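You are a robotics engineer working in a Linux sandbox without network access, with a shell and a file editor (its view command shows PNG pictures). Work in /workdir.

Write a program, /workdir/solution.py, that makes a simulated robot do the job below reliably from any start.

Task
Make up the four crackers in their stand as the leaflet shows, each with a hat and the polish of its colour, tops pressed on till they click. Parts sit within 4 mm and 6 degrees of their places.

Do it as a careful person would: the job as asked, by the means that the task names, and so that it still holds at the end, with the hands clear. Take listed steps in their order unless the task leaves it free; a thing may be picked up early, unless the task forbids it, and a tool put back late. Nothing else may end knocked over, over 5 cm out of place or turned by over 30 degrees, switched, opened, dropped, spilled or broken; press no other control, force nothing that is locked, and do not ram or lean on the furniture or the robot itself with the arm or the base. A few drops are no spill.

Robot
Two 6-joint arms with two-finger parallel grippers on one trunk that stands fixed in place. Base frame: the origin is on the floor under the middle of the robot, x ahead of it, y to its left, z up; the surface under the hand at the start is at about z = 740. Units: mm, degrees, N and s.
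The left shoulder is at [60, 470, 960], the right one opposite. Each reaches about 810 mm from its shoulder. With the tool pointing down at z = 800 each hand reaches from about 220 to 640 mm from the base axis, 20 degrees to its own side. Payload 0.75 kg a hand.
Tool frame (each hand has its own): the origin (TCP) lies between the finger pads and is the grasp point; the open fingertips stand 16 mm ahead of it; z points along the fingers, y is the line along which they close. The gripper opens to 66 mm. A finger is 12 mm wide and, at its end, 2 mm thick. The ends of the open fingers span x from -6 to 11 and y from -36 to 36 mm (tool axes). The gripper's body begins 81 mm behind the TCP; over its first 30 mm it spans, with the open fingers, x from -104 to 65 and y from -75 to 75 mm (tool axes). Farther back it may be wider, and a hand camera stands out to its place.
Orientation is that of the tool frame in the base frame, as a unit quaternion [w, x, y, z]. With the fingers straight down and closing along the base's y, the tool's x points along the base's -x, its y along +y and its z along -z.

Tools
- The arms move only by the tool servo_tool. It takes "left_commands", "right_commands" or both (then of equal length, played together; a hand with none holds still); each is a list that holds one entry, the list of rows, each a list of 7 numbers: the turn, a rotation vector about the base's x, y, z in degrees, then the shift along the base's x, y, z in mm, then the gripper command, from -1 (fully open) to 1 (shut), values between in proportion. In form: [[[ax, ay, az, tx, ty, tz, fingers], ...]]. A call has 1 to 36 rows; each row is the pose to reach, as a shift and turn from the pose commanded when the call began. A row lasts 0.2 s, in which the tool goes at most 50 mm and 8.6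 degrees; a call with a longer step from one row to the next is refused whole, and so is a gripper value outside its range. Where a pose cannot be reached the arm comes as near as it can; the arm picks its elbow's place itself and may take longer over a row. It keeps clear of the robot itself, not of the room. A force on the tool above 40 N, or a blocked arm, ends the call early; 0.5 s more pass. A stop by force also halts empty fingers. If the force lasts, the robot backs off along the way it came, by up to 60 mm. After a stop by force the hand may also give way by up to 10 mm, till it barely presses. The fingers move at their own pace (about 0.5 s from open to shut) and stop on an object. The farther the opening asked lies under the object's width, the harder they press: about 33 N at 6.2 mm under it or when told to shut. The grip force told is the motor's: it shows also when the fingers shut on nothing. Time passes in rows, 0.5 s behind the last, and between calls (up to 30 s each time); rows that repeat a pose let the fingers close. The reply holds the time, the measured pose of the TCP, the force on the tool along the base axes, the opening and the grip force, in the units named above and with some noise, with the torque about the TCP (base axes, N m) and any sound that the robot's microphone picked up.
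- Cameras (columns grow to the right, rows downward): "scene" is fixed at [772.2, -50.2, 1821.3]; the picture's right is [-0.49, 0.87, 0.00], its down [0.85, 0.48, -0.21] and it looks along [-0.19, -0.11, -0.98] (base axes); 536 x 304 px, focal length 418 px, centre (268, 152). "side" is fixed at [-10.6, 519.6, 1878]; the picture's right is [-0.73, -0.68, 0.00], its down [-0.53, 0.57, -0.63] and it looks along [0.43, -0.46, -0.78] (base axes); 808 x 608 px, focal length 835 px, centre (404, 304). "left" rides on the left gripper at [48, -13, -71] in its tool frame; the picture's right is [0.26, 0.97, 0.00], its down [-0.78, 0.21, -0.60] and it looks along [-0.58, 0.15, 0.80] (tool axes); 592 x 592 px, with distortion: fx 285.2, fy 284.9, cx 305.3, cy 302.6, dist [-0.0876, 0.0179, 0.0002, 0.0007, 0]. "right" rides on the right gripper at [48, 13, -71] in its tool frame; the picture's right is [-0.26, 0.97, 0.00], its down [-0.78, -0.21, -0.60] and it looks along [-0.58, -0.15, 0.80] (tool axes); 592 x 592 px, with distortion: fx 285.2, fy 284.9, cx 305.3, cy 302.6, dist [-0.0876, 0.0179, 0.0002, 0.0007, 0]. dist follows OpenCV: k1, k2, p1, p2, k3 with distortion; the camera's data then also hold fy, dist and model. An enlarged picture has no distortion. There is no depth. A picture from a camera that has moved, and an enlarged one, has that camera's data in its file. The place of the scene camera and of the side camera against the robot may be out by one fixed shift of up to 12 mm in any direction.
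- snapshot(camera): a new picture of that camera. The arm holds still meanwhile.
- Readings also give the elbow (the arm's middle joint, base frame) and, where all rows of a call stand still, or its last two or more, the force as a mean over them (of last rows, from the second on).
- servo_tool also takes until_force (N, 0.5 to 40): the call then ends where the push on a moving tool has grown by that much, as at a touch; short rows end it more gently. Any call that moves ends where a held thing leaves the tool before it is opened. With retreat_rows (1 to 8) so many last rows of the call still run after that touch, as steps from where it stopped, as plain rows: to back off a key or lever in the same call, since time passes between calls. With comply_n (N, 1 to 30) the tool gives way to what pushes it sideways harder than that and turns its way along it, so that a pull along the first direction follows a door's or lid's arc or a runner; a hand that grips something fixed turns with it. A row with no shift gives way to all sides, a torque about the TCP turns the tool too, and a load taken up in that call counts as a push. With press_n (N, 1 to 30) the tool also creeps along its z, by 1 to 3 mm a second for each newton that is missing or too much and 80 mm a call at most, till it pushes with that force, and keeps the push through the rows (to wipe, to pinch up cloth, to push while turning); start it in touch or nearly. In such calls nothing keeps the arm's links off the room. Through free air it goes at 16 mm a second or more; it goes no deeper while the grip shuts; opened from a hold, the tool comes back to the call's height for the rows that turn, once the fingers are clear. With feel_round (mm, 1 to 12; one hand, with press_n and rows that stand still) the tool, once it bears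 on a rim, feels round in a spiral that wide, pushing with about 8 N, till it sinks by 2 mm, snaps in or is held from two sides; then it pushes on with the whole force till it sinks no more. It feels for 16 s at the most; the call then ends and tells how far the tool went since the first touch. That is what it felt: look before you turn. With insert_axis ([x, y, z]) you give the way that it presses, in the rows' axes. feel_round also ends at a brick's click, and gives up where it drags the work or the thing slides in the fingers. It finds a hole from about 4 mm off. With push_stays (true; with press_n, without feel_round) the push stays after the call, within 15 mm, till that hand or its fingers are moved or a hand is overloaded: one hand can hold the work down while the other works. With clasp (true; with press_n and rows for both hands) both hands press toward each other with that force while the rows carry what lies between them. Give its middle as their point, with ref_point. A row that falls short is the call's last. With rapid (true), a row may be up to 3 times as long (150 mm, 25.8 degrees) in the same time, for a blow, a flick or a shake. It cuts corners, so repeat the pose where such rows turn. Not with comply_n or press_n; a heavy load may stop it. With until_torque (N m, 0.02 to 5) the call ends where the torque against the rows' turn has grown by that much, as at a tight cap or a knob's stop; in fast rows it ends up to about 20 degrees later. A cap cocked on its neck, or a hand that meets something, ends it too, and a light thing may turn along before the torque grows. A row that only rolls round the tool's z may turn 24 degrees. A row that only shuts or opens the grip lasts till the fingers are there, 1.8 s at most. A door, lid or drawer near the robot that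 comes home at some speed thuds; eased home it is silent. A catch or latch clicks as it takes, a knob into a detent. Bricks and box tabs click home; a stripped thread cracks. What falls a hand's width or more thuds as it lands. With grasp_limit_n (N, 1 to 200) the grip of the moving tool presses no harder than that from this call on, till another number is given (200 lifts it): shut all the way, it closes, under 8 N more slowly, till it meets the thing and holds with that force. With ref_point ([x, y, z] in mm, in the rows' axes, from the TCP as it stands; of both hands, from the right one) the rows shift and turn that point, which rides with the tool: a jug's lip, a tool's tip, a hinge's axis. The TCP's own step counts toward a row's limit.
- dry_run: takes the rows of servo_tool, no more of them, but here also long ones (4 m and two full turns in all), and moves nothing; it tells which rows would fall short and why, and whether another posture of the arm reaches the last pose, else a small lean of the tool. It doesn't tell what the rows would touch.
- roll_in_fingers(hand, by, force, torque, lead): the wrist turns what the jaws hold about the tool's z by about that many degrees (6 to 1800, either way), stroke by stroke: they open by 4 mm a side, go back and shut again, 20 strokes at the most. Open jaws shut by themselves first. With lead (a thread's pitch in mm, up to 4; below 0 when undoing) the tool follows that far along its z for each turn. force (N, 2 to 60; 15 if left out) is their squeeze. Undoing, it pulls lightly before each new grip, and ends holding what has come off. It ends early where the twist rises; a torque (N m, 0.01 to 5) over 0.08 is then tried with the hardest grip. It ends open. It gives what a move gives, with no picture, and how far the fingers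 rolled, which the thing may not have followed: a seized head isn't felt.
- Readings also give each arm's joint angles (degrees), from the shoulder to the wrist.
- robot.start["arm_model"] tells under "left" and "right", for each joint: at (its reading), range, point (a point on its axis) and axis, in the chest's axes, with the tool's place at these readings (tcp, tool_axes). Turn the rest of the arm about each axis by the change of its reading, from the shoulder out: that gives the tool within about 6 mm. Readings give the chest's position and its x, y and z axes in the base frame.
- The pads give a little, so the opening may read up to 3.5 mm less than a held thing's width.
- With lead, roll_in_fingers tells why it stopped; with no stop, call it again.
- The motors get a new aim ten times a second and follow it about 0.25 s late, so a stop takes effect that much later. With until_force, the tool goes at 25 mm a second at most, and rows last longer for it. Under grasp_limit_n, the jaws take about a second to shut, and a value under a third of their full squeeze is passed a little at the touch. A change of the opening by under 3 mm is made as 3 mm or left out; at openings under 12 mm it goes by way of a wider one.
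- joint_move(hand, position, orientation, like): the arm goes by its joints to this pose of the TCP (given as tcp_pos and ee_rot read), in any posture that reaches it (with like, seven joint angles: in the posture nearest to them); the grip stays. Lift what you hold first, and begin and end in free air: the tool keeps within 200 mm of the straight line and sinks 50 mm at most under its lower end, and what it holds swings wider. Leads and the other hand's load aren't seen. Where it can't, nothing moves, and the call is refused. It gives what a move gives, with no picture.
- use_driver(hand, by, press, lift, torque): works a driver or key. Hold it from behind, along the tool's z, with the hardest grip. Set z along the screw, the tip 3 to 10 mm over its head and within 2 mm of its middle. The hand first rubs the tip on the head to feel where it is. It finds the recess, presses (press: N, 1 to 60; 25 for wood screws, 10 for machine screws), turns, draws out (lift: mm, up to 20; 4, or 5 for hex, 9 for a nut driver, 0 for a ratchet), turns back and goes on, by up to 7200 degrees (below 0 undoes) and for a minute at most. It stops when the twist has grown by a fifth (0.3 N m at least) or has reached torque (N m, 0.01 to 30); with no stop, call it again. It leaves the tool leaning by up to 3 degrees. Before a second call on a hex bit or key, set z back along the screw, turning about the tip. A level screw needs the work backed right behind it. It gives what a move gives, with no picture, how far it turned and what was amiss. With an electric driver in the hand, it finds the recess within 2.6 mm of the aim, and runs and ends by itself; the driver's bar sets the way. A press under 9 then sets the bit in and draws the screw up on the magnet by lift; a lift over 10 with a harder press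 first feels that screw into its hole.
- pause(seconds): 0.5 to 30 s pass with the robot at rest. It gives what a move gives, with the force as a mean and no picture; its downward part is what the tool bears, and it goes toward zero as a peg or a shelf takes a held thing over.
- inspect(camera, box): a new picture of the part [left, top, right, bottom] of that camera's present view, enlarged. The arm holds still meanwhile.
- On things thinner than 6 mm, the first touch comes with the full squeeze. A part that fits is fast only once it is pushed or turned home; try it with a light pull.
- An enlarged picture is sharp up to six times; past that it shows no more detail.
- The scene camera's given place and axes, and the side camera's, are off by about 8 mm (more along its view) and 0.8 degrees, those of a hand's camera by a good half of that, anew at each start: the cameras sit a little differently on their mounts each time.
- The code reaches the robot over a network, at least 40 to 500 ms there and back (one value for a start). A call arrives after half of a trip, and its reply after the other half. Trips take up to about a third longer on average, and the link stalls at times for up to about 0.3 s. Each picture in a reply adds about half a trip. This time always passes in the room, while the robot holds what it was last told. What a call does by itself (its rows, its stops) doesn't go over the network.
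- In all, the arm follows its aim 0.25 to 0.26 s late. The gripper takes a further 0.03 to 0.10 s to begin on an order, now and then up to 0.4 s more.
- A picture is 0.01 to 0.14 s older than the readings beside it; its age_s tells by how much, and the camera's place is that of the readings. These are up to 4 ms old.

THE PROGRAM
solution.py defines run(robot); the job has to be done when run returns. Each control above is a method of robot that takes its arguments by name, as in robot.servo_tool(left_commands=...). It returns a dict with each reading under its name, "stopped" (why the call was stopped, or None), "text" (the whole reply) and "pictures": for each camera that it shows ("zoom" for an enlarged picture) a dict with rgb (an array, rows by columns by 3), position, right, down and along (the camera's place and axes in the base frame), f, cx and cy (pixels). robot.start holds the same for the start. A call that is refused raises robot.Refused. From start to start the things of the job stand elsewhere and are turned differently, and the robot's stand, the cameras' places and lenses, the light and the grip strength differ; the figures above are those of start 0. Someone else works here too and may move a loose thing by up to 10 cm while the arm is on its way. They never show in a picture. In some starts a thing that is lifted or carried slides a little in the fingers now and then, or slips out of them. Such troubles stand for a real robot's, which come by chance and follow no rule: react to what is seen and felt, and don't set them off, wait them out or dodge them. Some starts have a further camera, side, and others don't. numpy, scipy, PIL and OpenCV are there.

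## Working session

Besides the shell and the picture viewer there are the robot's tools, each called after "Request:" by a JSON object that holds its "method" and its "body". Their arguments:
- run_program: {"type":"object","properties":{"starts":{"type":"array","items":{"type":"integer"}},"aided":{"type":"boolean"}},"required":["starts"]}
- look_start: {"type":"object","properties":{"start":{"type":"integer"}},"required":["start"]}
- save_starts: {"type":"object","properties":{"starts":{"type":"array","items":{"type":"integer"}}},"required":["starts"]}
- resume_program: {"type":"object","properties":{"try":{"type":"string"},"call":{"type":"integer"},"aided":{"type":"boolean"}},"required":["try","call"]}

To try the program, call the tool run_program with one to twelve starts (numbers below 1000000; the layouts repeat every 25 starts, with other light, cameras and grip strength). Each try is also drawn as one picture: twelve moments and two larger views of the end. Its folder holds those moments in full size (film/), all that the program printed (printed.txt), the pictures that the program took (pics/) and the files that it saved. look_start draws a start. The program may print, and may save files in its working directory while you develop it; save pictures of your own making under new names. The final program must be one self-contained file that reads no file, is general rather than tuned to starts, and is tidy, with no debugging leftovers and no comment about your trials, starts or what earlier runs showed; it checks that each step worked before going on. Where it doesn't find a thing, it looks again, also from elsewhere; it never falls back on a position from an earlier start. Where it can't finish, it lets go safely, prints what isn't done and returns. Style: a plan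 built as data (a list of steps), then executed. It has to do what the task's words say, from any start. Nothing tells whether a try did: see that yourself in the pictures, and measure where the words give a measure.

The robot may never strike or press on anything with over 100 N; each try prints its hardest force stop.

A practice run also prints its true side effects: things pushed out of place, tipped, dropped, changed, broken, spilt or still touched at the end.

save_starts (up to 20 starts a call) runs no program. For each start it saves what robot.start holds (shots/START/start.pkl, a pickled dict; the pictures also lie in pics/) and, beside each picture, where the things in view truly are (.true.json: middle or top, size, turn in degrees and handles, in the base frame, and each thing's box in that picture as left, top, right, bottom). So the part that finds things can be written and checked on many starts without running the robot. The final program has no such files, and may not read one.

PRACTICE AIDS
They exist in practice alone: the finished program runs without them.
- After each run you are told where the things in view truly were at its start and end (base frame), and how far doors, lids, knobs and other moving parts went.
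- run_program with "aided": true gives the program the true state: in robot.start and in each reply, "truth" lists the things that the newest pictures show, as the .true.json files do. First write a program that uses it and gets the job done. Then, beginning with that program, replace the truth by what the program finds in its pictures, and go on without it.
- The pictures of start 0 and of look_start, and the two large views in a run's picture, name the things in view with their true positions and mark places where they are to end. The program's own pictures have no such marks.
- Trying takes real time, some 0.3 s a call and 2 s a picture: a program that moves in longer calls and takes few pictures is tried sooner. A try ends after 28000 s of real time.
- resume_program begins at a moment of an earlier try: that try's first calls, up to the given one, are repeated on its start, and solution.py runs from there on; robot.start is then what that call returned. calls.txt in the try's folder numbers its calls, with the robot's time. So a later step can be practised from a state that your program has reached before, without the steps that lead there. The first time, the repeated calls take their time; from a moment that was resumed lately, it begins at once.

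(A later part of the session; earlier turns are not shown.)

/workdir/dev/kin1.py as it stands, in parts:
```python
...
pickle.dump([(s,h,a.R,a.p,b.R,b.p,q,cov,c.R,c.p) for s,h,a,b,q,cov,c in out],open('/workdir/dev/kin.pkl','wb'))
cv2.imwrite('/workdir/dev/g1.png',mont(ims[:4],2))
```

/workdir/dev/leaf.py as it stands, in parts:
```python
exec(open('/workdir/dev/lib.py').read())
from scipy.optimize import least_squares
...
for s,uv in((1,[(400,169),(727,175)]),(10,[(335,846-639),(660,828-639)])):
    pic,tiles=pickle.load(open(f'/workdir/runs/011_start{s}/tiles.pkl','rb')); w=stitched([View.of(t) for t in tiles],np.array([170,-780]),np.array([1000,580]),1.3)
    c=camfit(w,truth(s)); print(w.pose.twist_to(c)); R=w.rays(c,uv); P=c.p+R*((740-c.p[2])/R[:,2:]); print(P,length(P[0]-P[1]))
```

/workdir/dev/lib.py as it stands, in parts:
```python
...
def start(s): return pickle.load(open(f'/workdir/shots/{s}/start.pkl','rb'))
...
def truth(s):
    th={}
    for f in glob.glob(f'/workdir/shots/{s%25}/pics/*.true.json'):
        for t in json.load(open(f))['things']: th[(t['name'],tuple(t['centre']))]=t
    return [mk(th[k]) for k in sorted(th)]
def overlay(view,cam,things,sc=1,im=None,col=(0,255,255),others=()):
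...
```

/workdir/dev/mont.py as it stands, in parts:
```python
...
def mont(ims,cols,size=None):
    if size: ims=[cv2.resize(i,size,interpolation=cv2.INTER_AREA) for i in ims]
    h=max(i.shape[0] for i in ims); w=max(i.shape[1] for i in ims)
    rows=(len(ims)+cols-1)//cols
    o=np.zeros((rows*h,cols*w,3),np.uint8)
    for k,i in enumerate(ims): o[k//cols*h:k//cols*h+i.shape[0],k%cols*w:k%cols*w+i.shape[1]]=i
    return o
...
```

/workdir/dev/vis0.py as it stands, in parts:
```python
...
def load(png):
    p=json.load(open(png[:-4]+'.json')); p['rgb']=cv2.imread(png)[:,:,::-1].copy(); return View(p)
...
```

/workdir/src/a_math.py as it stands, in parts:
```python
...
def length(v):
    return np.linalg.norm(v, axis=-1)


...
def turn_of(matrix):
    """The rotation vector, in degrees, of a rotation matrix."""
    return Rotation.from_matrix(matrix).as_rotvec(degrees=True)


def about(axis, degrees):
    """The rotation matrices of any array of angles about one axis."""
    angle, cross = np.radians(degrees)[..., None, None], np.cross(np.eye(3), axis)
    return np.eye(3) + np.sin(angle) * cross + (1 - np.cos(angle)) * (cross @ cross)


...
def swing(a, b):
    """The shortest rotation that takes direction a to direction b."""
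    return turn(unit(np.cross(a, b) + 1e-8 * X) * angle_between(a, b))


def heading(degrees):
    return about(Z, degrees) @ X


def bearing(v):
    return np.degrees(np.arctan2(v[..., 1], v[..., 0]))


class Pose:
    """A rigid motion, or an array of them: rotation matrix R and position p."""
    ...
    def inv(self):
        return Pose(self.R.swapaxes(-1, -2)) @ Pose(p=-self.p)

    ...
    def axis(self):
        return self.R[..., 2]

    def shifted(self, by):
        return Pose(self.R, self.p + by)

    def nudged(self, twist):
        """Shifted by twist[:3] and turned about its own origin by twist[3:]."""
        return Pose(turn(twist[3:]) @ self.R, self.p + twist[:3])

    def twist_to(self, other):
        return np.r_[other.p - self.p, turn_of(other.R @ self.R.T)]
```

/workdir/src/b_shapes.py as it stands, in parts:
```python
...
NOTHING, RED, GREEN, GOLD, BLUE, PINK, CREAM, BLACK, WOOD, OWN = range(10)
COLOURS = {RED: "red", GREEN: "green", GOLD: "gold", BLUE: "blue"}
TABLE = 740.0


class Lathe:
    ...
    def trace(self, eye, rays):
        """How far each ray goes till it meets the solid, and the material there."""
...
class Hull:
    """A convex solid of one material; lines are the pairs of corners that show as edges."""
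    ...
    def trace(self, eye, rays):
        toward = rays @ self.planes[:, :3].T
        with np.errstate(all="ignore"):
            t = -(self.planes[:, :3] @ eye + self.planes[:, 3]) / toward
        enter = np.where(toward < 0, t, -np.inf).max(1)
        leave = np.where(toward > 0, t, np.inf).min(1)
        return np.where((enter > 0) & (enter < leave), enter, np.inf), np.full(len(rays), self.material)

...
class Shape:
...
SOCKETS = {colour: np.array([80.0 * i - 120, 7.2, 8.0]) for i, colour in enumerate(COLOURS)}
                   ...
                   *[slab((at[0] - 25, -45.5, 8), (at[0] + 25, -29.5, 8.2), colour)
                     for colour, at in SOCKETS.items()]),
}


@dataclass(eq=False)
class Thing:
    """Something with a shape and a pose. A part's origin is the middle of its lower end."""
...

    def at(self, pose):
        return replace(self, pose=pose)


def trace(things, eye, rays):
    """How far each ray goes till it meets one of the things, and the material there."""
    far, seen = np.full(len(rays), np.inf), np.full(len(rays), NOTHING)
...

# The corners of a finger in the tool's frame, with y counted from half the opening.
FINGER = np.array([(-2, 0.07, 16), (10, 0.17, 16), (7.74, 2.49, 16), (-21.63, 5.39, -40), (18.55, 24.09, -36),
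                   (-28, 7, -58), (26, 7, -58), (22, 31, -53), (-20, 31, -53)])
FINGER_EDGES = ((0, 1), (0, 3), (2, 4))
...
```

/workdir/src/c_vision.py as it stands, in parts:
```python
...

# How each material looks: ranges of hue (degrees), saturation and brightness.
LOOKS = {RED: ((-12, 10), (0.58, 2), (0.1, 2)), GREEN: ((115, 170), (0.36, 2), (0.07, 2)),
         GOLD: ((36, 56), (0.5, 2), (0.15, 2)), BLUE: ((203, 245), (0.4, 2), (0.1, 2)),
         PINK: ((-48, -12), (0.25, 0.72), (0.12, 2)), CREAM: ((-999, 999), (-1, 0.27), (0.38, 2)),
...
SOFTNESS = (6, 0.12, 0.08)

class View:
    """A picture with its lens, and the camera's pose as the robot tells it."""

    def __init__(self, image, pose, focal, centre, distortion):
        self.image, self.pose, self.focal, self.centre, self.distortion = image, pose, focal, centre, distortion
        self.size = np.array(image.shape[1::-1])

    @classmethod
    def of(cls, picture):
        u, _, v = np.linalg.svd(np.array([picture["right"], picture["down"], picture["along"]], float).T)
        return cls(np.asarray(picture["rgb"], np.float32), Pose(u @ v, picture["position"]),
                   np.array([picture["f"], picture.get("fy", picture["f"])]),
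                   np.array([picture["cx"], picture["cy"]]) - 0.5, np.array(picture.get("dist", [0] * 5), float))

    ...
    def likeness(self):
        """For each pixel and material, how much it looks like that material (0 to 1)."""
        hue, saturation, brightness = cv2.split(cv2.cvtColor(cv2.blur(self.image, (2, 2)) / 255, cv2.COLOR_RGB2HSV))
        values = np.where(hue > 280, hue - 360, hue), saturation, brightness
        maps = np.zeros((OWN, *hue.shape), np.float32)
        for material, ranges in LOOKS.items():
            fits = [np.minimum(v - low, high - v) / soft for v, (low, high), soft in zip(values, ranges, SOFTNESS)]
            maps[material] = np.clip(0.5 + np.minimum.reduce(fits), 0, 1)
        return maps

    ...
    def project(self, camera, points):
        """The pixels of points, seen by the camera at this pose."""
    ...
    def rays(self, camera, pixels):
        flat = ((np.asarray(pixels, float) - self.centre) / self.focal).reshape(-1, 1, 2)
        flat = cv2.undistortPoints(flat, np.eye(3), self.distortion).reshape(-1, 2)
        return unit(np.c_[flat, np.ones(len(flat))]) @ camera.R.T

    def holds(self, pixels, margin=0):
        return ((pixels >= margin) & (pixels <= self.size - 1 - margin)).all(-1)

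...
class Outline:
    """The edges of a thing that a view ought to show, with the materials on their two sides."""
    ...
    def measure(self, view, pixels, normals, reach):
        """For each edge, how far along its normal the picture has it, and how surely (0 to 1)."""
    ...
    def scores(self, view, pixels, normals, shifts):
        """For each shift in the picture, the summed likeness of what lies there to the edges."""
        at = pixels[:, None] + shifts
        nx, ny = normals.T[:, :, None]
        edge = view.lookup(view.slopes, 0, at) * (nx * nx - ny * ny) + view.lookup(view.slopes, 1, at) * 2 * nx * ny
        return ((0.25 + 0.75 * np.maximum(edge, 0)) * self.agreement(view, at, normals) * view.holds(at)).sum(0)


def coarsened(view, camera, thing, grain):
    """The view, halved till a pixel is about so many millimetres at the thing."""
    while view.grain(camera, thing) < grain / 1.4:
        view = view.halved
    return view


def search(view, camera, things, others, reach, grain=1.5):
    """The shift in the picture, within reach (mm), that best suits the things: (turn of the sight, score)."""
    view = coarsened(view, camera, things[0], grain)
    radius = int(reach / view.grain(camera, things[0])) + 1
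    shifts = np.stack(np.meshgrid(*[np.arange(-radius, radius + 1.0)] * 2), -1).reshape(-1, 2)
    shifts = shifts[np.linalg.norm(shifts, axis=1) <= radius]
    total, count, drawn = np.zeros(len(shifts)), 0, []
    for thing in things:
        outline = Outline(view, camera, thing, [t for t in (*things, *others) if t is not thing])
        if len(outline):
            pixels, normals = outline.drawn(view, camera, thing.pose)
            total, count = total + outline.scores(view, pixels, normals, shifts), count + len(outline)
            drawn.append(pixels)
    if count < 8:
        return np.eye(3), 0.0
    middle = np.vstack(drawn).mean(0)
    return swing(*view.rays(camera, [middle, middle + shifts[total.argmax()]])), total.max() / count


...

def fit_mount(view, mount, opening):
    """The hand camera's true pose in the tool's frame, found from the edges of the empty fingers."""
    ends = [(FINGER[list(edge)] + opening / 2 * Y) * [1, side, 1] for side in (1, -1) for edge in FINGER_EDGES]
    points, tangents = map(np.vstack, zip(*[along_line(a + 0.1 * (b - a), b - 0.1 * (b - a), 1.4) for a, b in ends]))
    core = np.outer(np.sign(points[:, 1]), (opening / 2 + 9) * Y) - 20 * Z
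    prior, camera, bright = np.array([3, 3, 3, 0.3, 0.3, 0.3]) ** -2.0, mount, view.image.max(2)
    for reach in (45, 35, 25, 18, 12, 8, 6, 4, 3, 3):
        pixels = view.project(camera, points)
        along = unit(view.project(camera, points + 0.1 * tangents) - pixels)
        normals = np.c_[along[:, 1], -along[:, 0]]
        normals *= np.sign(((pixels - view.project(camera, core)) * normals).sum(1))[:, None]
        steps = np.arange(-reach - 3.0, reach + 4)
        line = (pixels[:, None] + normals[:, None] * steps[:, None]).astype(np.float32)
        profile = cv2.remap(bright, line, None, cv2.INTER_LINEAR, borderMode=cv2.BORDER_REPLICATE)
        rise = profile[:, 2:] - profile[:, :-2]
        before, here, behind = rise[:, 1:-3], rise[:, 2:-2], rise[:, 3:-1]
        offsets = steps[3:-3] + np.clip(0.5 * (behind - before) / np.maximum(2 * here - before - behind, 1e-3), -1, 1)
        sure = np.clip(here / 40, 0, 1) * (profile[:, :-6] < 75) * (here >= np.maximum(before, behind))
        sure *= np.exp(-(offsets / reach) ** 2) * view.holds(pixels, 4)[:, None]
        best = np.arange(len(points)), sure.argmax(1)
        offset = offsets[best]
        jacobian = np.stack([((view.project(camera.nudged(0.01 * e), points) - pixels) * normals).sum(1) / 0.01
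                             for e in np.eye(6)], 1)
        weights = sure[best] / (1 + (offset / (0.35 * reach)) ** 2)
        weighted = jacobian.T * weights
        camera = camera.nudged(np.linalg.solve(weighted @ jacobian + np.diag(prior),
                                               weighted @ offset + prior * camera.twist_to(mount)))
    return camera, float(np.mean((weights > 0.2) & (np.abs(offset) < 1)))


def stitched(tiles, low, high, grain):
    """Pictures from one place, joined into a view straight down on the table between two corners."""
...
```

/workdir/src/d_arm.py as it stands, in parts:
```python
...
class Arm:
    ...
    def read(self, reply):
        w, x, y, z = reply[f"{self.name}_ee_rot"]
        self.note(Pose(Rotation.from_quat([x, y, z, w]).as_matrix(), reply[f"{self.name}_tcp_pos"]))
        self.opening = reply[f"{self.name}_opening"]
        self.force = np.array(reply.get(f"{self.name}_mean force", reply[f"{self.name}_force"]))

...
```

View /workdir/dev/m1.png

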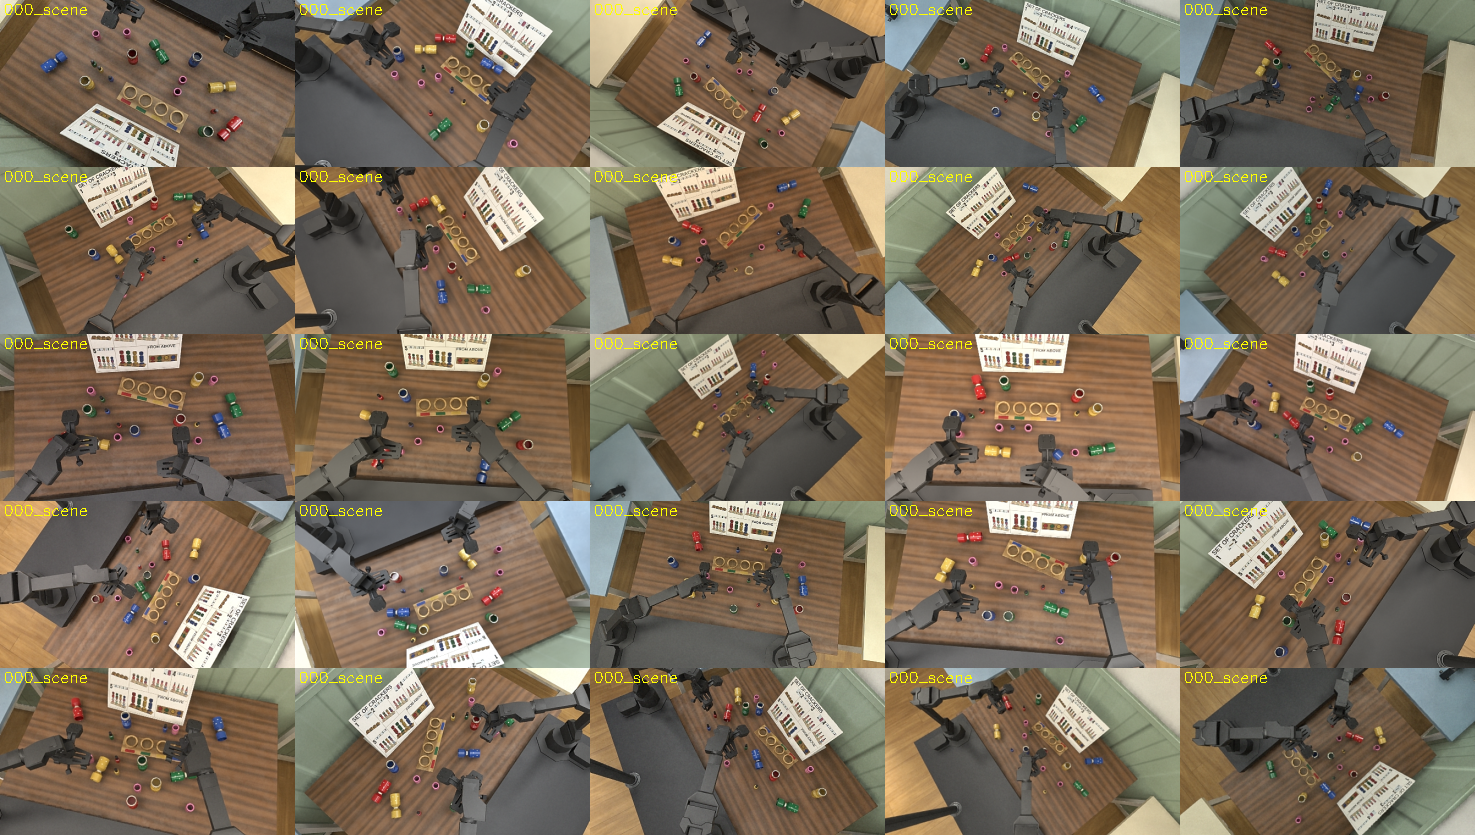

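```bash
cd /workdir; python - <<'E'
s=open('/workdir/src/b_shapes.py').read()
s=s.replace('''                     for colour, at in SOCKETS.items()]),
}''','''                     for colour, at in SOCKETS.items()]),
    "leaflet": Shape(Hull([(x, y, z) for x, z in ((0, 0), (148, 257), (148, 0)) for y in (-212, 212)], CREAM,
                          ((0, 1), (1, 3), (3, 2), (2, 0)))),
}''')
s=s.replace('''    def at(self, pose):
        return replace(self, pose=pose)
''','''    def at(self, pose):
        return replace(self, pose=pose)

    def nudge(self, twist):
        self.pose = self.pose.nudged(twist)
''')
open('/workdir/src/b_shapes.py','w').write(s)
s=open('/workdir/src/c_vision.py').read()
a=s.index('def search('); b=s.index('def fit_mount(')
s=s[:a]+'''def search(view, camera, things, others, reach, grain):
    """The turn of the sight, within reach (mm at the things), that best suits the things, and its score."""
    view = coarsened(view, camera, things[0], grain)
    radius = int(reach / view.grain(camera, things[0])) + 1
    shifts = np.stack(np.meshgrid(*[np.arange(-radius, radius + 1.0)] * 2), -1).reshape(-1, 2)
    shifts = shifts[length(shifts) <= radius]
    total, drawn = np.zeros(len(shifts)), [np.empty((0, 2))]
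    for thing in things:
        outline = Outline(view, camera, thing, [t for t in (*things, *others) if t is not thing])
        if len(outline):
            pixels, normals = outline.drawn(view, camera, thing.pose)
            total += outline.scores(view, pixels, normals, shifts)
            drawn.append(pixels)
    drawn = np.vstack(drawn)
    if len(drawn) < 8:
        return np.eye(3), 0.0
    return swing(*view.rays(camera, [drawn.mean(0), drawn.mean(0) + shifts[total.argmax()]])), total.max() / len(drawn)


class Fit:
    """A camera and some things, moved from where they are believed till their edges lie on a picture's.

    The covariance has three shifts and three turns for the camera, then for each thing. For each
    thing, seen counts the edge points in view and quality is the share that the picture bears out.
    """

    def __init__(self, view, camera, things, covariance, others=(), grain=1.5, start=None):
        self.camera, self.things = start or camera, [thing.at(thing.pose) for thing in things]
        prior, levels = np.linalg.inv(covariance), [view]
        while levels[-1].grain(camera, things[0]) < grain / 1.4:
            levels.append(levels[-1].halved)
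        self.twists = np.r_[camera.twist_to(self.camera), np.zeros(6 * len(things))]
        for level, reaches in [(levels[-1], (5, 4))] + [(level, (3, 2.5, 2)) for level in levels[::-1]]:
            outlines = [Outline(level, self.camera, thing, [t for t in (*self.things, *others) if t is not thing])
                        for thing in self.things]
            for reach in reaches:
                information, pull = self.evidence(level, outlines, reach)
                self.twists += np.linalg.solve(prior + information, pull - prior @ self.twists)
                self.camera = camera.nudged(self.twists[:6])
                for found, thing, twist in zip(self.things, things, self.twists[6:].reshape(-1, 6)):
                    found.pose = thing.pose.nudged(twist)
        self.covariance = np.linalg.inv(prior + information)

    def evidence(self, view, outlines, reach):
        size = len(self.twists)
        information, pull = np.zeros((size, size)), np.zeros(size)
        self.seen, self.quality = np.array([len(outline) for outline in outlines]), np.zeros(len(outlines))
        for k in np.flatnonzero(self.seen):
            outline, pose = outlines[k], self.things[k].pose
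            pixels, normals = outline.drawn(view, self.camera, pose)
            offset, sure = outline.measure(view, pixels, normals, reach)
            self.quality[k] = np.mean(np.minimum(2 * sure, 1) * (np.abs(offset) < 1.5))
            points = pose(outline.points)
            slope = ((view.project(self.camera, points[:, None] + 0.1 * np.eye(3)) - pixels[:, None])
                     * normals[:, None]).sum(2) / 0.1
            jacobian = np.c_[-slope, -np.radians(np.cross(points - self.camera.p, slope)),
                             slope, np.radians(np.cross(points - pose.p, slope))]
            weighted, rows = jacobian.T * sure / (2 + (4 * offset / reach) ** 2), np.r_[:6, 6 * k + 6:6 * k + 12]
            information[np.ix_(rows, rows)] += weighted @ jacobian
            pull[rows] += weighted @ offset
        return information, pull

    @property
    def overall(self):
        return self.quality @ self.seen / max(self.seen.sum(), 1)


def fit_alone(view, camera, thing, spread, others=(), grain=1.5):
    """The fit of one thing to a picture whose camera is known."""
    return Fit(view, camera, [thing], np.diag(np.r_[np.full(6, 1e-3), spread] ** 2), others, grain)


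'''+s[b:]
s=s.replace("GREEN: ((115, 170), (0.36, 2), (0.07, 2))","GREEN: ((105, 175), (0.3, 2), (0.07, 2))").replace("BLUE: ((203, 245), (0.4, 2), (0.1, 2))","BLUE: ((200, 255), (0.27, 2), (0.1, 2))")
open('/workdir/src/c_vision.py','w').write(s)
E
cat > src/c_z_find.py <<'E'


# ------------------------------------------------------------------------------ finding things

# The stretch of table that the arms can reach.
NEAR_CORNER, FAR_CORNER = np.array([150.0, -860.0]), np.array([1020.0, 600.0])


def on_plane(eye, rays, height):
    return eye + rays * (height - eye[2]) / np.minimum(rays[..., 2:], -1e-3)


def resting_ways(thing):
    """The ways in which a part can rest on the table, each with its middle over the origin."""
    turns = [np.eye(3)] + [about(X, 180)] * (thing.kind != "hat")
    turns += [swing(Z, heading(yaw)) for yaw in range(0, 180 if thing.kind == "hat" else 360, 15)]
    return [Pose(R, (TABLE + (thing.height / 2 if R[2, 2] ** 2 > 0.5 else thing.radius)) * Z - R @ thing.shape.middle)
            for R in turns]


def resting_spread(thing, loose):
    """How far the pose of something that rests on the table may be out, if it is loose by so many mm."""
    turning = 0.01 if thing.kind in PARTS and not thing.lying else 1.5 * loose * 40 / thing.shape.reach
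    return np.array([loose, loose, 0.2, 0.1, 0.1, turning])


def spots(view, camera, material, known, size=5.0):
    """Rays to the patches of a material in a top view that none of the known things accounts for."""
    grain = (camera.p[2] - TABLE) / view.focal[0]
    amount = cv2.GaussianBlur(view.likeness[material], (0, 0), size / grain)
    peaks = (amount > 0.12) & (amount >= cv2.dilate(amount, np.ones((3, 3))))
    pixels, kept = np.argwhere(peaks)[np.argsort(-amount[peaks]), ::-1].astype(float), np.empty((0, 2))
    if len(pixels):
        for pixel in pixels[np.isinf(trace(known, camera.p, view.rays(camera, pixels))[0])]:
            if len(kept) < 14 and (length(kept - pixel) > 4.5 * size / grain).all():
                kept = np.vstack([kept, pixel])
    return view.rays(camera, kept) if len(kept) else np.empty((0, 3))


def guesses(view, camera, thing, known):
    """Rough poses at which a top view may show the thing."""
    if thing.kind == "leaflet":
        return [Pose(about(Z, yaw), on_plane(camera.p, ray, TABLE + 130)).shifted(-about(Z, yaw) @ [75, 0, 130])
                for ray in spots(view, camera, CREAM, known, 70) for yaw in range(-24, 25, 8)]
    if thing.kind == "stand":
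        tags = [(at * X + [0, -37.5, 8], point) for colour, at in SOCKETS.items()
                for point in on_plane(camera.p, spots(view, camera, colour, known), TABLE + 8)]
        return [Pose(about(Z, bearing(q - p)), p) @ Pose(p=-a) for (a, p), (b, q) in itertools.combinations(tags, 2)
                if b[0] > a[0] and abs(length(q - p) - length(b - a)) < 20]
    return [way.shifted(on_plane(camera.p, ray, way(thing.shape.middle)[2]) * [1, 1, 0])
            for ray in spots(view, camera, thing.colour, known) for way in resting_ways(thing)]


def slid(view, camera, thing, others, reach):
    """The thing, slid over the table to where it best suits the view, and its score."""
    sight, score = search(view, camera, [thing], others, reach, min(thing.shape.reach / 16, 10))
    middle = on_plane(camera.p, sight @ (thing.middle - camera.p), thing.middle[2])
    return thing.at(thing.pose.shifted(middle - thing.middle)), score


def sightings(view, camera, thing, known):
    """The best few fits of a thing to a top view."""
    rough = [slid(view, camera, thing.at(pose), known, 0.6 * thing.shape.reach if thing.kind != "stand" else 20)
             for pose in guesses(view, camera, thing, known)]
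    tried, fits = [], []
    for guess, _ in sorted(rough, key=lambda pair: -pair[1]):
        alike = [t for t in tried if length(t.middle - guess.middle) < 15 and length(turn_of(t.pose.R @ guess.pose.R.T)) < 25]
        if not alike and len(tried) < 7:
            tried.append(guess)
            fits.append(fit_alone(view, camera, guess, resting_spread(guess, 15), known, min(thing.shape.reach / 20, 8)))
    return fits


def overlap(a, b):
    """Whether two things would be in each other."""
    small, large = sorted((a, b), key=lambda thing: thing.shape.reach)
    core = small.pose(np.linspace(0.15, 0.85, 5)[:, None] * (small.shape.high * Z - small.shape.middle * Z)
                      + small.shape.middle * [1, 1, 0.5])
    return distance(large, core).min() < 0.5 * min(small.radius, 24)


def find(view, camera, wanted, known):
    """Looks for the wanted things in a top view, the large ones first. Gives their poses by thing."""
    found, known = {}, list(known)
    for kinds in (["leaflet"], ["stand"], ["base", "top"], ["hat"], ["polish"]):
        sorts = {(thing.kind, thing.colour): thing for thing in wanted if thing.kind in kinds}
        fits = [fit for thing in sorts.values() for fit in sightings(view, camera, thing, known)]
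        for fit in sorted(fits, key=lambda fit: -(fit.overall - 0.3) * fit.seen[0] ** 0.5):
            seen = fit.things[0]
            free = [t for t in wanted if (t.kind, t.colour) == (seen.kind, seen.colour) and t not in found]
            if free and fit.overall > 0.45 and fit.seen[0] > 12 and not any(overlap(seen, other) for other in known):
                found[free[0]] = seen.pose
                known.append(seen)
    return found
E
python - <<'E'
s=open('/workdir/src/b_shapes.py').read()
s=s.replace('''TABLE = 740.0
''','''PARTS = ("base", "hat", "polish", "top")
TABLE = 740.0
''')
s=s.replace('''

# The corners of a finger''','''

def distance(thing, points):
    """How far points lie outside a thing, a part counting as a solid cylinder."""
    local = thing.pose.inv(points)
    if thing.kind == "leaflet":
        planes = thing.shape.solids[0].planes
        return (local @ planes[:, :3].T + planes[:, 3]).max(-1)
    beyond = np.abs(local - thing.shape.middle) - (thing.shape.high - thing.shape.middle)
    if thing.kind in PARTS:
        beyond = np.stack([np.hypot(local[..., 0], local[..., 1]) - thing.radius, beyond[..., 2]], -1)
    return length(np.maximum(beyond, 0)) + np.minimum(beyond.max(-1), 0)


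# The corners of a finger''')
open('/workdir/src/b_shapes.py','w').write(s)
E
cat >> dev/lib.py <<'E'
def allthings():
    return [Thing('leaflet',CREAM,Pose()),Thing('stand',WOOD,Pose())]+[Thing(k,PINK if k=='hat' else c,Pose()) for k in PARTS for c in COLOURS]
E
cat > dev/find1.py <<'E'
exec(open('/workdir/dev/lib.py').read())
ims=[]
_s=sightings
def sightings(view,camera,thing,known):
    t0=time.time(); f=_s(view,camera,thing,known); print('  ',thing,'%.1fs'%(time.time()-t0),[(round(x.overall,2),int(x.seen[0]),'L' if x.things[0].lying else 'U' if x.things[0].pose.axis[2]>0 else 'D',*x.things[0].middle[:2].round().astype(int).tolist()) for x in f][:5].__repr__().replace('np.float64','').replace(' ','')); return f
for f in sys.argv[1:]:
    pic,tiles=pickle.load(open(f+'/tiles.pkl','rb')); s=int(f.split('start')[1])
    w=stitched([View.of(t) for t in tiles],NEAR_CORNER,FAR_CORNER,1.3); t0=time.time()
    fd=find(w,w.pose,allthings(),[]); print(s,len(fd),time.time()-t0)
    ims.append(overlay(w,w.pose,[t.at(p) for t,p in fd.items()]))
cv2.imwrite('/workdir/dev/g1.png',mont(ims,1))
E
python dev/find1.py runs/011_start1 runs/011_start10
```

```text
   the leaflet 0.3s [((0.88),240,'U',849,-153),((0.26),218,'U',894,-147),((0.24),221,'U',887,-169),((0.19),212,'U',906,-143),((0.73),166,'U',121,-170)]
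   the stand 0.5s [((0.79),1082,'U',595,-187),((0.08),725,'U',777,-100),((0.12),350,'U',809,-97),((0.15),940,'U',685,-127),((0.14),1067,'U',642,-124)]
   red base 1.2s [((0.69),138,'D',543,-456),((0.82),229,'U',545,-457),((0.73),170,'L',688,77),((0.23),150,'D',668,100),((0.59),169,'L',684,81)]
   green base 1.2s [((0.35),124,'D',309,-259),((0.63),228,'U',712,-91),((0.48),145,'D',709,-93),((0.28),241,'U',252,-252),((0.27),243,'U',320,-262)]
   gold base 1.9s [((0.54),124,'D',422,-397),((0.79),233,'U',431,-398),((0.57),187,'L',556,115),((0.23),145,'D',541,135),((0.21),148,'D',589,76)]
   blue base 1.3s [((0.8),227,'U',433,177),((0.58),145,'D',432,174),((0.25),145,'D',739,-271),((0.61),187,'L',731,-242),((0.22),228,'U',708,-278)]
   red top 1.3s [((0.93),159,'L',693,70),((0.45),196,'D',546,-457),((0.39),198,'U',538,-455),((0.48),163,'L',693,70),((0.63),163,'L',679,88)]
   green top 1.2s [((0.27),196,'D',307,-261),((0.28),197,'U',308,-261),((0.82),216,'L',291,-255),((0.57),215,'L',291,-255),((0.33),196,'D',252,-250)]
   gold top 2.0s [((0.88),216,'L',565,104),((0.41),194,'D',424,-397),((0.51),216,'L',551,121),((0.58),217,'L',565,104),((0.46),196,'U',425,-397)]
   blue top 1.4s [((0.75),162,'L',730,-234),((0.44),194,'D',434,178),((0.55),216,'L',730,-234),((0.29),199,'U',429,169),((0.35),217,'L',453,209)]
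   the hat 0.4s [((0.8),133,'U',484,-66),((0.81),132,'U',398,-25),((0.8),129,'U',339,113),((0.78),134,'U',466,-553),((0.48),108,'L',347,133)]
   red polish 0.2s [((0.59),48,'D',312,-172),((0.6),71,'U',316,-167),((0.28),69,'L',313,-173),((0.13),69,'L',308,-167),((0.17),69,'L',317,-172)]
   green polish 0.2s [((0.71),71,'U',467,29),((0.3),67,'L',466,27),((0.43),56,'D',458,16),((0.36),70,'L',470,26),((0.07),69,'L',482,18)]
   gold polish 1.5s [((0.75),71,'U',468,-254),((0.65),52,'D',460,-257),((0.28),69,'L',462,-257),((0.29),70,'L',460,-232),((0.19),44,'L',222,582)]
   blue polish 0.2s [((0.8),72,'U',478,-166),((0.57),55,'D',469,-172),((0.17),68,'L',474,-172),((0.29),68,'L',472,-171),((0.23),70,'L',498,-180)]
1 18 14.693216562271118
   the leaflet 0.5s [((0.67),391,'U',817,-62),((0.27),301,'U',849,-63),((0.15),234,'U',917,-85),((0.14),142,'U',864,534),((0.27),141,'U',862,571)]
   the stand 0.6s [((0.58),1117,'U',395,-297),((0.1),1116,'U',597,239),((0.1),1113,'U',597,252),((0.09),1114,'U',534,248),((0.1),1116,'U',580,221)]
   red base 1.4s [((0.47),127,'D',450,100),((0.35),127,'D',500,123),((0.23),127,'D',518,123),((0.62),124,'D',661,-65),((0.73),242,'U',665,-63)]
   green base 1.0s [((0.38),138,'D',314,-484),((0.59),186,'L',288,-471),((0.17),231,'U',320,-468),((0.36),138,'D',263,-465),((0.39),237,'L',293,-473)]
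   gold base 2.0s [((0.53),127,'D',562,-408),((0.68),235,'U',565,-417),((0.35),139,'D',625,241),((0.72),188,'L',600,258),((0.21),231,'U',622,233)]
   blue base 0.9s [((0.33),124,'D',604,-266),((0.32),124,'D',676,-259),((0.25),242,'U',678,-261),((0.2),241,'U',615,-261),((0.57),186,'L',658,-265)]
   red top 1.5s [((0.86),217,'L',483,117),((0.33),198,'D',450,98),((0.31),199,'U',450,96),((0.58),216,'L',483,117),((0.25),197,'U',517,114)]
   green top 1.0s [((0.74),216,'L',280,-467),((0.49),216,'L',280,-467),((0.57),159,'L',301,-476),((0.29),219,'L',308,-525),((0.22),198,'U',323,-469)]
   gold top 2.1s [((0.88),162,'L',593,261),((0.39),198,'D',563,-410),((0.48),198,'U',561,-405),((0.59),217,'L',592,261),((0.32),198,'U',618,215)]
   blue top 1.0s [((0.89),215,'L',644,-265),((0.31),197,'U',606,-265),((0.33),197,'D',607,-267),((0.3),196,'D',668,-253),((0.34),196,'U',668,-253)]
   the hat 0.5s [((0.88),133,'U',576,-99),((0.8),133,'U',423,28),((0.83),135,'U',641,183),((0.72),133,'U',659,-539),((0.33),122,'L',667,-558)]
   red polish 0.4s [((0.76),31,'D',573,-100),((0.49),47,'D',325,53),((0.37),30,'D',424,24),((0.37),71,'U',321,57),((0.31),54,'U',419,24)]
   green polish 0.2s [((0.71),75,'U',606,-177),((0.64),43,'D',604,-176),((0.24),72,'L',587,-167),((0.18),71,'L',585,-180),((0.2),71,'L',599,-155)]
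   gold polish 1.5s [((0.54),43,'D',510,-8),((0.54),72,'U',510,-4),((0.17),68,'L',302,-825),((0.3),36,'L',281,-848),((0.25),70,'L',379,561)]
   blue polish 0.4s [((0.71),44,'D',336,-159),((0.31),42,'D',410,-158),((0.54),72,'U',334,-159),((0.24),69,'L',380,-188),((0.27),69,'L',355,-161)]
10 16 14.788680791854858
```

```bash
cd /workdir; python - <<'E'
exec(open('/workdir/dev/lib.py').read())
pic,tiles=pickle.load(open('/workdir/runs/011_start10/tiles.pkl','rb'))
w=stitched([View.of(t) for t in tiles],NEAR_CORNER,FAR_CORNER,1.3)
PAL=np.array([[60,60,60],[0,0,255],[0,200,0],[0,220,255],[255,80,0],[200,100,255],[255,255,255],[0,0,0],[60,120,170]],np.uint8)
L=w.likeness; k=L.argmax(0)*(L.max(0)>.5); sl=np.s_[330:570,390:640]
cv2.imwrite('/workdir/dev/g1.png',np.hstack([cv2.resize(x,None,fx=2.5,fy=2.5,interpolation=cv2.INTER_NEAREST) for x in(w.image.astype(np.uint8)[:,:,::-1][sl],PAL[k][sl])]))
hsv=cv2.cvtColor(w.image/255,cv2.COLOR_RGB2HSV)
for P in([403,-170,800],[480,-97,800]):
    u=w.project(w.pose,np.array(P,float)).astype(int); print(w.image[u[1],u[0]-20:u[0]+21:4].astype(int).tolist()); print(hsv[u[1],u[0]-20:u[0]+21:4].round(2).tolist())
E
```

```text
[[113, 101, 94], [144, 146, 146], [78, 80, 87], [97, 101, 113], [99, 104, 118], [99, 104, 116], [96, 103, 114], [94, 99, 109], [81, 84, 101], [209, 206, 191], [92, 88, 99]]
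[[21.280000686645508, 0.17000000178813934, 0.44999998807907104], [160.50999450683594, 0.019999999552965164, 0.5799999833106995], [222.89999389648438, 0.10999999940395355, 0.3400000035762787], [224.05999755859375, 0.14000000059604645, 0.4399999976158142], [224.88999938964844, 0.1599999964237213, 0.4699999988079071], [221.94000244140625, 0.15000000596046448, 0.46000000834465027], [218.3699951171875, 0.15000000596046448, 0.44999998807907104], [219.02999877929688, 0.14000000059604645, 0.4300000071525574], [229.99000549316406, 0.20000000298023224, 0.4000000059604645], [50.7599983215332, 0.07999999821186066, 0.8199999928474426], [262.9599914550781, 0.11999999731779099, 0.38999998569488525]]
[[130, 135, 110], [33, 39, 28], [41, 53, 43], [52, 64, 52], [59, 70, 60], [63, 73, 62], [61, 74, 64], [55, 68, 56], [66, 69, 58], [112, 123, 98], [78, 75, 51]]
[[72.19000244140625, 0.1899999976158142, 0.5299999713897705], [92.56999969482422, 0.30000001192092896, 0.1599999964237213], [129.3300018310547, 0.2199999988079071, 0.20999999344348907], [120.5199966430664, 0.1899999976158142, 0.25], [125.94000244140625, 0.1599999964237213, 0.2800000011920929], [115.81999969482422, 0.1599999964237213, 0.28999999165534973], [133.9600067138672, 0.17000000178813934, 0.28999999165534973], [126.08000183105469, 0.20000000298023224, 0.27000001072883606], [79.29000091552734, 0.17000000178813934, 0.27000001072883606], [85.98999786376953, 0.20999999344348907, 0.47999998927116394], [52.65999984741211, 0.3499999940395355, 0.3100000023841858]]
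```

View /workdir/dev/g1.png

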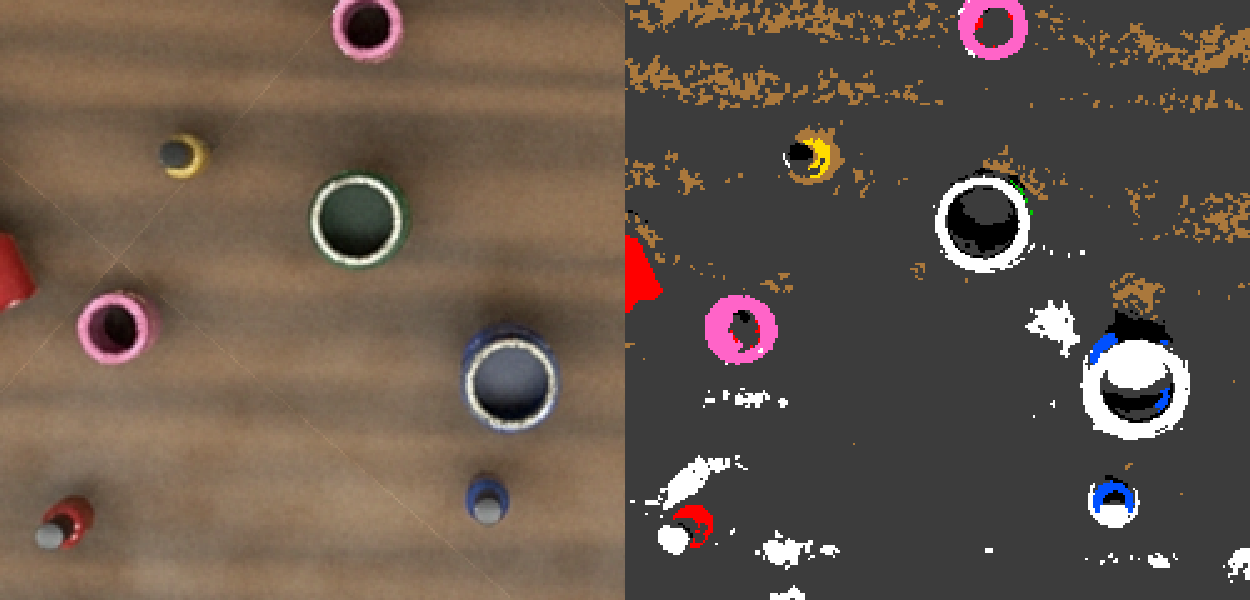

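```bash
cd /workdir; python - <<'E'
s=open('/workdir/src/c_vision.py').read()
a=s.index('# How each material'); b=s.index('class View')
s=s[:a]+'''# How each material looks: (from, to, softness) of hue in degrees, of saturation and of brightness.
ANY = (-999, 999, 1)
LOOKS = {RED: ((-12, 10, 6), (0.5, 2, 0.3), (0.1, 2, 0.08)), GREEN: ((105, 175, 20), (0.2, 2, 0.35), (0.07, 2, 0.08)),
         GOLD: ((36, 56, 6), (0.45, 2, 0.2), (0.15, 2, 0.08)), BLUE: ((200, 255, 20), (0.2, 2, 0.35), (0.1, 2, 0.08)),
         PINK: ((-48, -12, 6), (0.25, 0.72, 0.12), (0.12, 2, 0.08)), CREAM: (ANY, (-1, 0.27, 0.12), (0.4, 2, 0.12)),
         BLACK: (ANY, (-1, 0.38, 0.12), (-1, 0.29, 0.14)), WOOD: ((30, 42, 6), (0.42, 0.75, 0.12), (0.2, 2, 0.08))}


'''+s[b:]
s=s.replace("for v, (low, high), soft in zip(values, ranges, SOFTNESS)]","for v, (low, high, soft) in zip(values, ranges)]")
open('/workdir/src/c_vision.py','w').write(s)
s=open('/workdir/src/c_z_find.py').read()
s=s.replace('''    turns = [np.eye(3)] + [about(X, 180)] * (thing.kind != "hat")
    turns += [swing(Z, heading(yaw)) for yaw in range(0, 180 if thing.kind == "hat" else 360, 15)]
''','''    turns = [np.eye(3)] + [swing(Z, heading(yaw)) for yaw in range(0, 180 if thing.kind == "hat" else 360, 15)]
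''')
open('/workdir/src/c_z_find.py','w').write(s)
E
python dev/find1.py runs/011_start10 | grep -E "base|polish|^1"
cat > dev/find2.py <<'E'
exec(open('/workdir/dev/lib.py').read())
# detection on the plain start pictures (low resolution, arms in the way); also collects blue tops + leaflets
extra={}
for s in map(int,sys.argv[1:]):
    d=start(s); T=truth(s)
    for cam in('scene','side'):
        if cam not in d['pictures']: continue
        v=View.of(d['pictures'][cam]); vis=[t for t in T if v.holds(v.project(v.pose,t.middle))]
        R,sc=search(v,v.pose,vis,[],60,4); c=Pose(R.T@v.pose.R,v.pose.p)
        cov=np.diag(np.r_[8,8,8,.8,.8,.8,np.tile([.3,.3,.1,.05,.05,.4],len(vis))]**2)
        f=Fit(v,v.pose,vis,cov,grain=4,start=c); v.pose=f.camera
        w=stitched([v],NEAR_CORNER,FAR_CORNER,1.5); want=[Thing('top',BLUE,Pose()),Thing('leaflet',CREAM,Pose())]
        fd=find(w,w.pose,[t for t in want if (s%25,t.kind) not in extra],T)
        for t,p in fd.items(): extra[s%25,t.kind]=(p.R,p.p); print(s,cam,t,t.at(p).middle.round(),bearing(p.axis if t.kind=='top' else p.R[:,0]).round(),flush=True)
pickle.dump(extra,open(f'/workdir/dev/extra{sys.argv[1]}.pkl','wb'))
E
(python dev/find2.py $(seq 0 12) $(seq 25 37) > /tmp/a.txt &  python dev/find2.py $(seq 13 24) 38 39 > /tmp/b.txt; wait); cat /tmp/a.txt /tmp/b.txt | sort -n | awk '{printf "%s; ", $0} NR%4==0{print ""}'
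```

```text
   red base 1.5s [((0.75),242,'U',665,-63),((0.28),239,'U',450,96),((0.21),236,'U',500,121),((0.21),234,'U',518,123),((0.7),187,'L',476,113)]
   green base 1.6s [((0.08),96,'L',977,237),((0.26),100,'L',1035,289),((0.17),231,'U',318,-475),((0.6),186,'L',288,-471),((0.24),106,'L',1033,412)]
   gold base 2.0s [((0.73),235,'U',565,-417),((0.74),188,'L',600,258),((0.22),231,'U',622,233),((0.56),189,'L',606,256),((0.37),209,'L',357,558)]
   blue base 1.0s [((0.25),240,'U',679,-261),((0.18),243,'U',615,-263),((0.56),186,'L',658,-265),((0.55),237,'L',652,-265),((0.23),241,'U',394,-167)]
   red polish 0.4s [((0.53),71,'U',323,56),((0.33),51,'L',594,-100),((0.21),51,'U',574,-99),((0.22),41,'L',564,-101),((0.21),69,'L',321,53)]
   green polish 0.9s [((0.75),75,'U',606,-177),((0.15),51,'L',996,257),((0.21),57,'L',993,272),((0.21),69,'L',479,-75),((0.5),16,'L',1019,5)]
   gold polish 1.5s [((0.67),72,'U',510,-4),((0.28),68,'L',289,-823),((0.37),38,'L',281,-847),((0.28),48,'L',292,-842),((0.26),70,'L',382,547)]
   blue polish 0.4s [((0.59),72,'U',334,-159),((0.17),69,'L',353,-173),((0.29),69,'L',383,-188),((0.23),76,'U',391,-181),((0.24),69,'L',389,-188)]
10 16 16.78930163383484
0 scene blue top [ 697. -587.  764.] 158.0; 0 scene the leaflet [829. -99. 868.] 4.0; 1 scene blue top [ 706. -219.  764.] -80.0; 1 scene the leaflet [ 823. -139.  868.] -1.0; 
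2 scene blue top [ 315. -419.  764.] 172.0; 2 scene the leaflet [793. -61. 868.] 5.0; 3 scene blue top [ 631. -536.  764.] -119.0; 3 scene the leaflet [ 835. -118.  868.] -1.0; 
4 scene the leaflet [ 827. -140.  868.] 1.0; 5 scene blue top [ 405. -467.  764.] 172.0; 5 scene the leaflet [ 828. -144.  868.] 2.0; 6 scene blue top [ 319. -166.  764.] 66.0; 
6 scene the leaflet [818.  64. 868.] -4.0; 7 scene blue top [ 741. -551.  764.] -92.0; 7 scene the leaflet [829. -24. 868.] -1.0; 8 scene blue top [ 737. -529.  764.] 20.0; 
8 scene the leaflet [ 830. -163.  869.] -0.0; 9 scene blue top [ 725. -473.  764.] 110.0; 9 scene the leaflet [ 825. -127.  868.] 2.0; 10 scene blue top [ 643. -251.  764.] 2.0; 
10 scene the leaflet [816. -49. 868.] 3.0; 11 scene blue top [ 421. -395.  764.] 15.0; 11 scene the leaflet [822. -31. 868.] -2.0; 12 scene blue top [ 246. -264.  764.] 165.0; 
12 scene the leaflet [827. -49. 868.] 0.0; 13 scene blue top [ 661. -387.  764.] 136.0; 13 scene the leaflet [ 821. -122.  868.] -0.0; 14 scene the leaflet [816. -23. 868.] -0.0; 
14 side blue top [ 348. -173.  764.] -133.0; 15 scene blue top [ 637. -544.  764.] -103.0; 15 scene the leaflet [820. -34. 869.] 3.0; 16 scene blue top [ 462. -341.  764.] 87.0; 
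16 scene the leaflet [ 822. -178.  868.] -0.0; 17 scene blue top [ 524. -298.  764.] -111.0; 17 scene the leaflet [1053.  417.  869.] 0.0; 18 scene blue top [ 493. -554.  764.] 13.0; 
18 scene the leaflet [ 833. -133.  868.] -1.0; 19 scene the leaflet [ 827. -148.  868.] 0.0; 19 side blue top [ 537. -508.  764.] -68.0; 20 scene blue top [ 519. -396.  764.] -169.0; 
20 scene the leaflet [831.  59. 868.] 0.0; 21 scene blue top [ 733. -494.  764.] -161.0; 21 scene the leaflet [ 812. -102.  868.] -4.0; 22 scene blue top [ 402. -160.  764.] 36.0; 
22 scene the leaflet [823. -76. 868.] -2.0; 23 scene blue top [ 492. -217.  764.] -106.0; 23 scene the leaflet [ 818. -149.  868.] -0.0; 24 scene blue top [ 781. -299.  764.] 147.0; 
24 scene the leaflet [809.  25. 868.] 2.0; 29 side blue top [ 438. -303.  764.] -12.0; 
```

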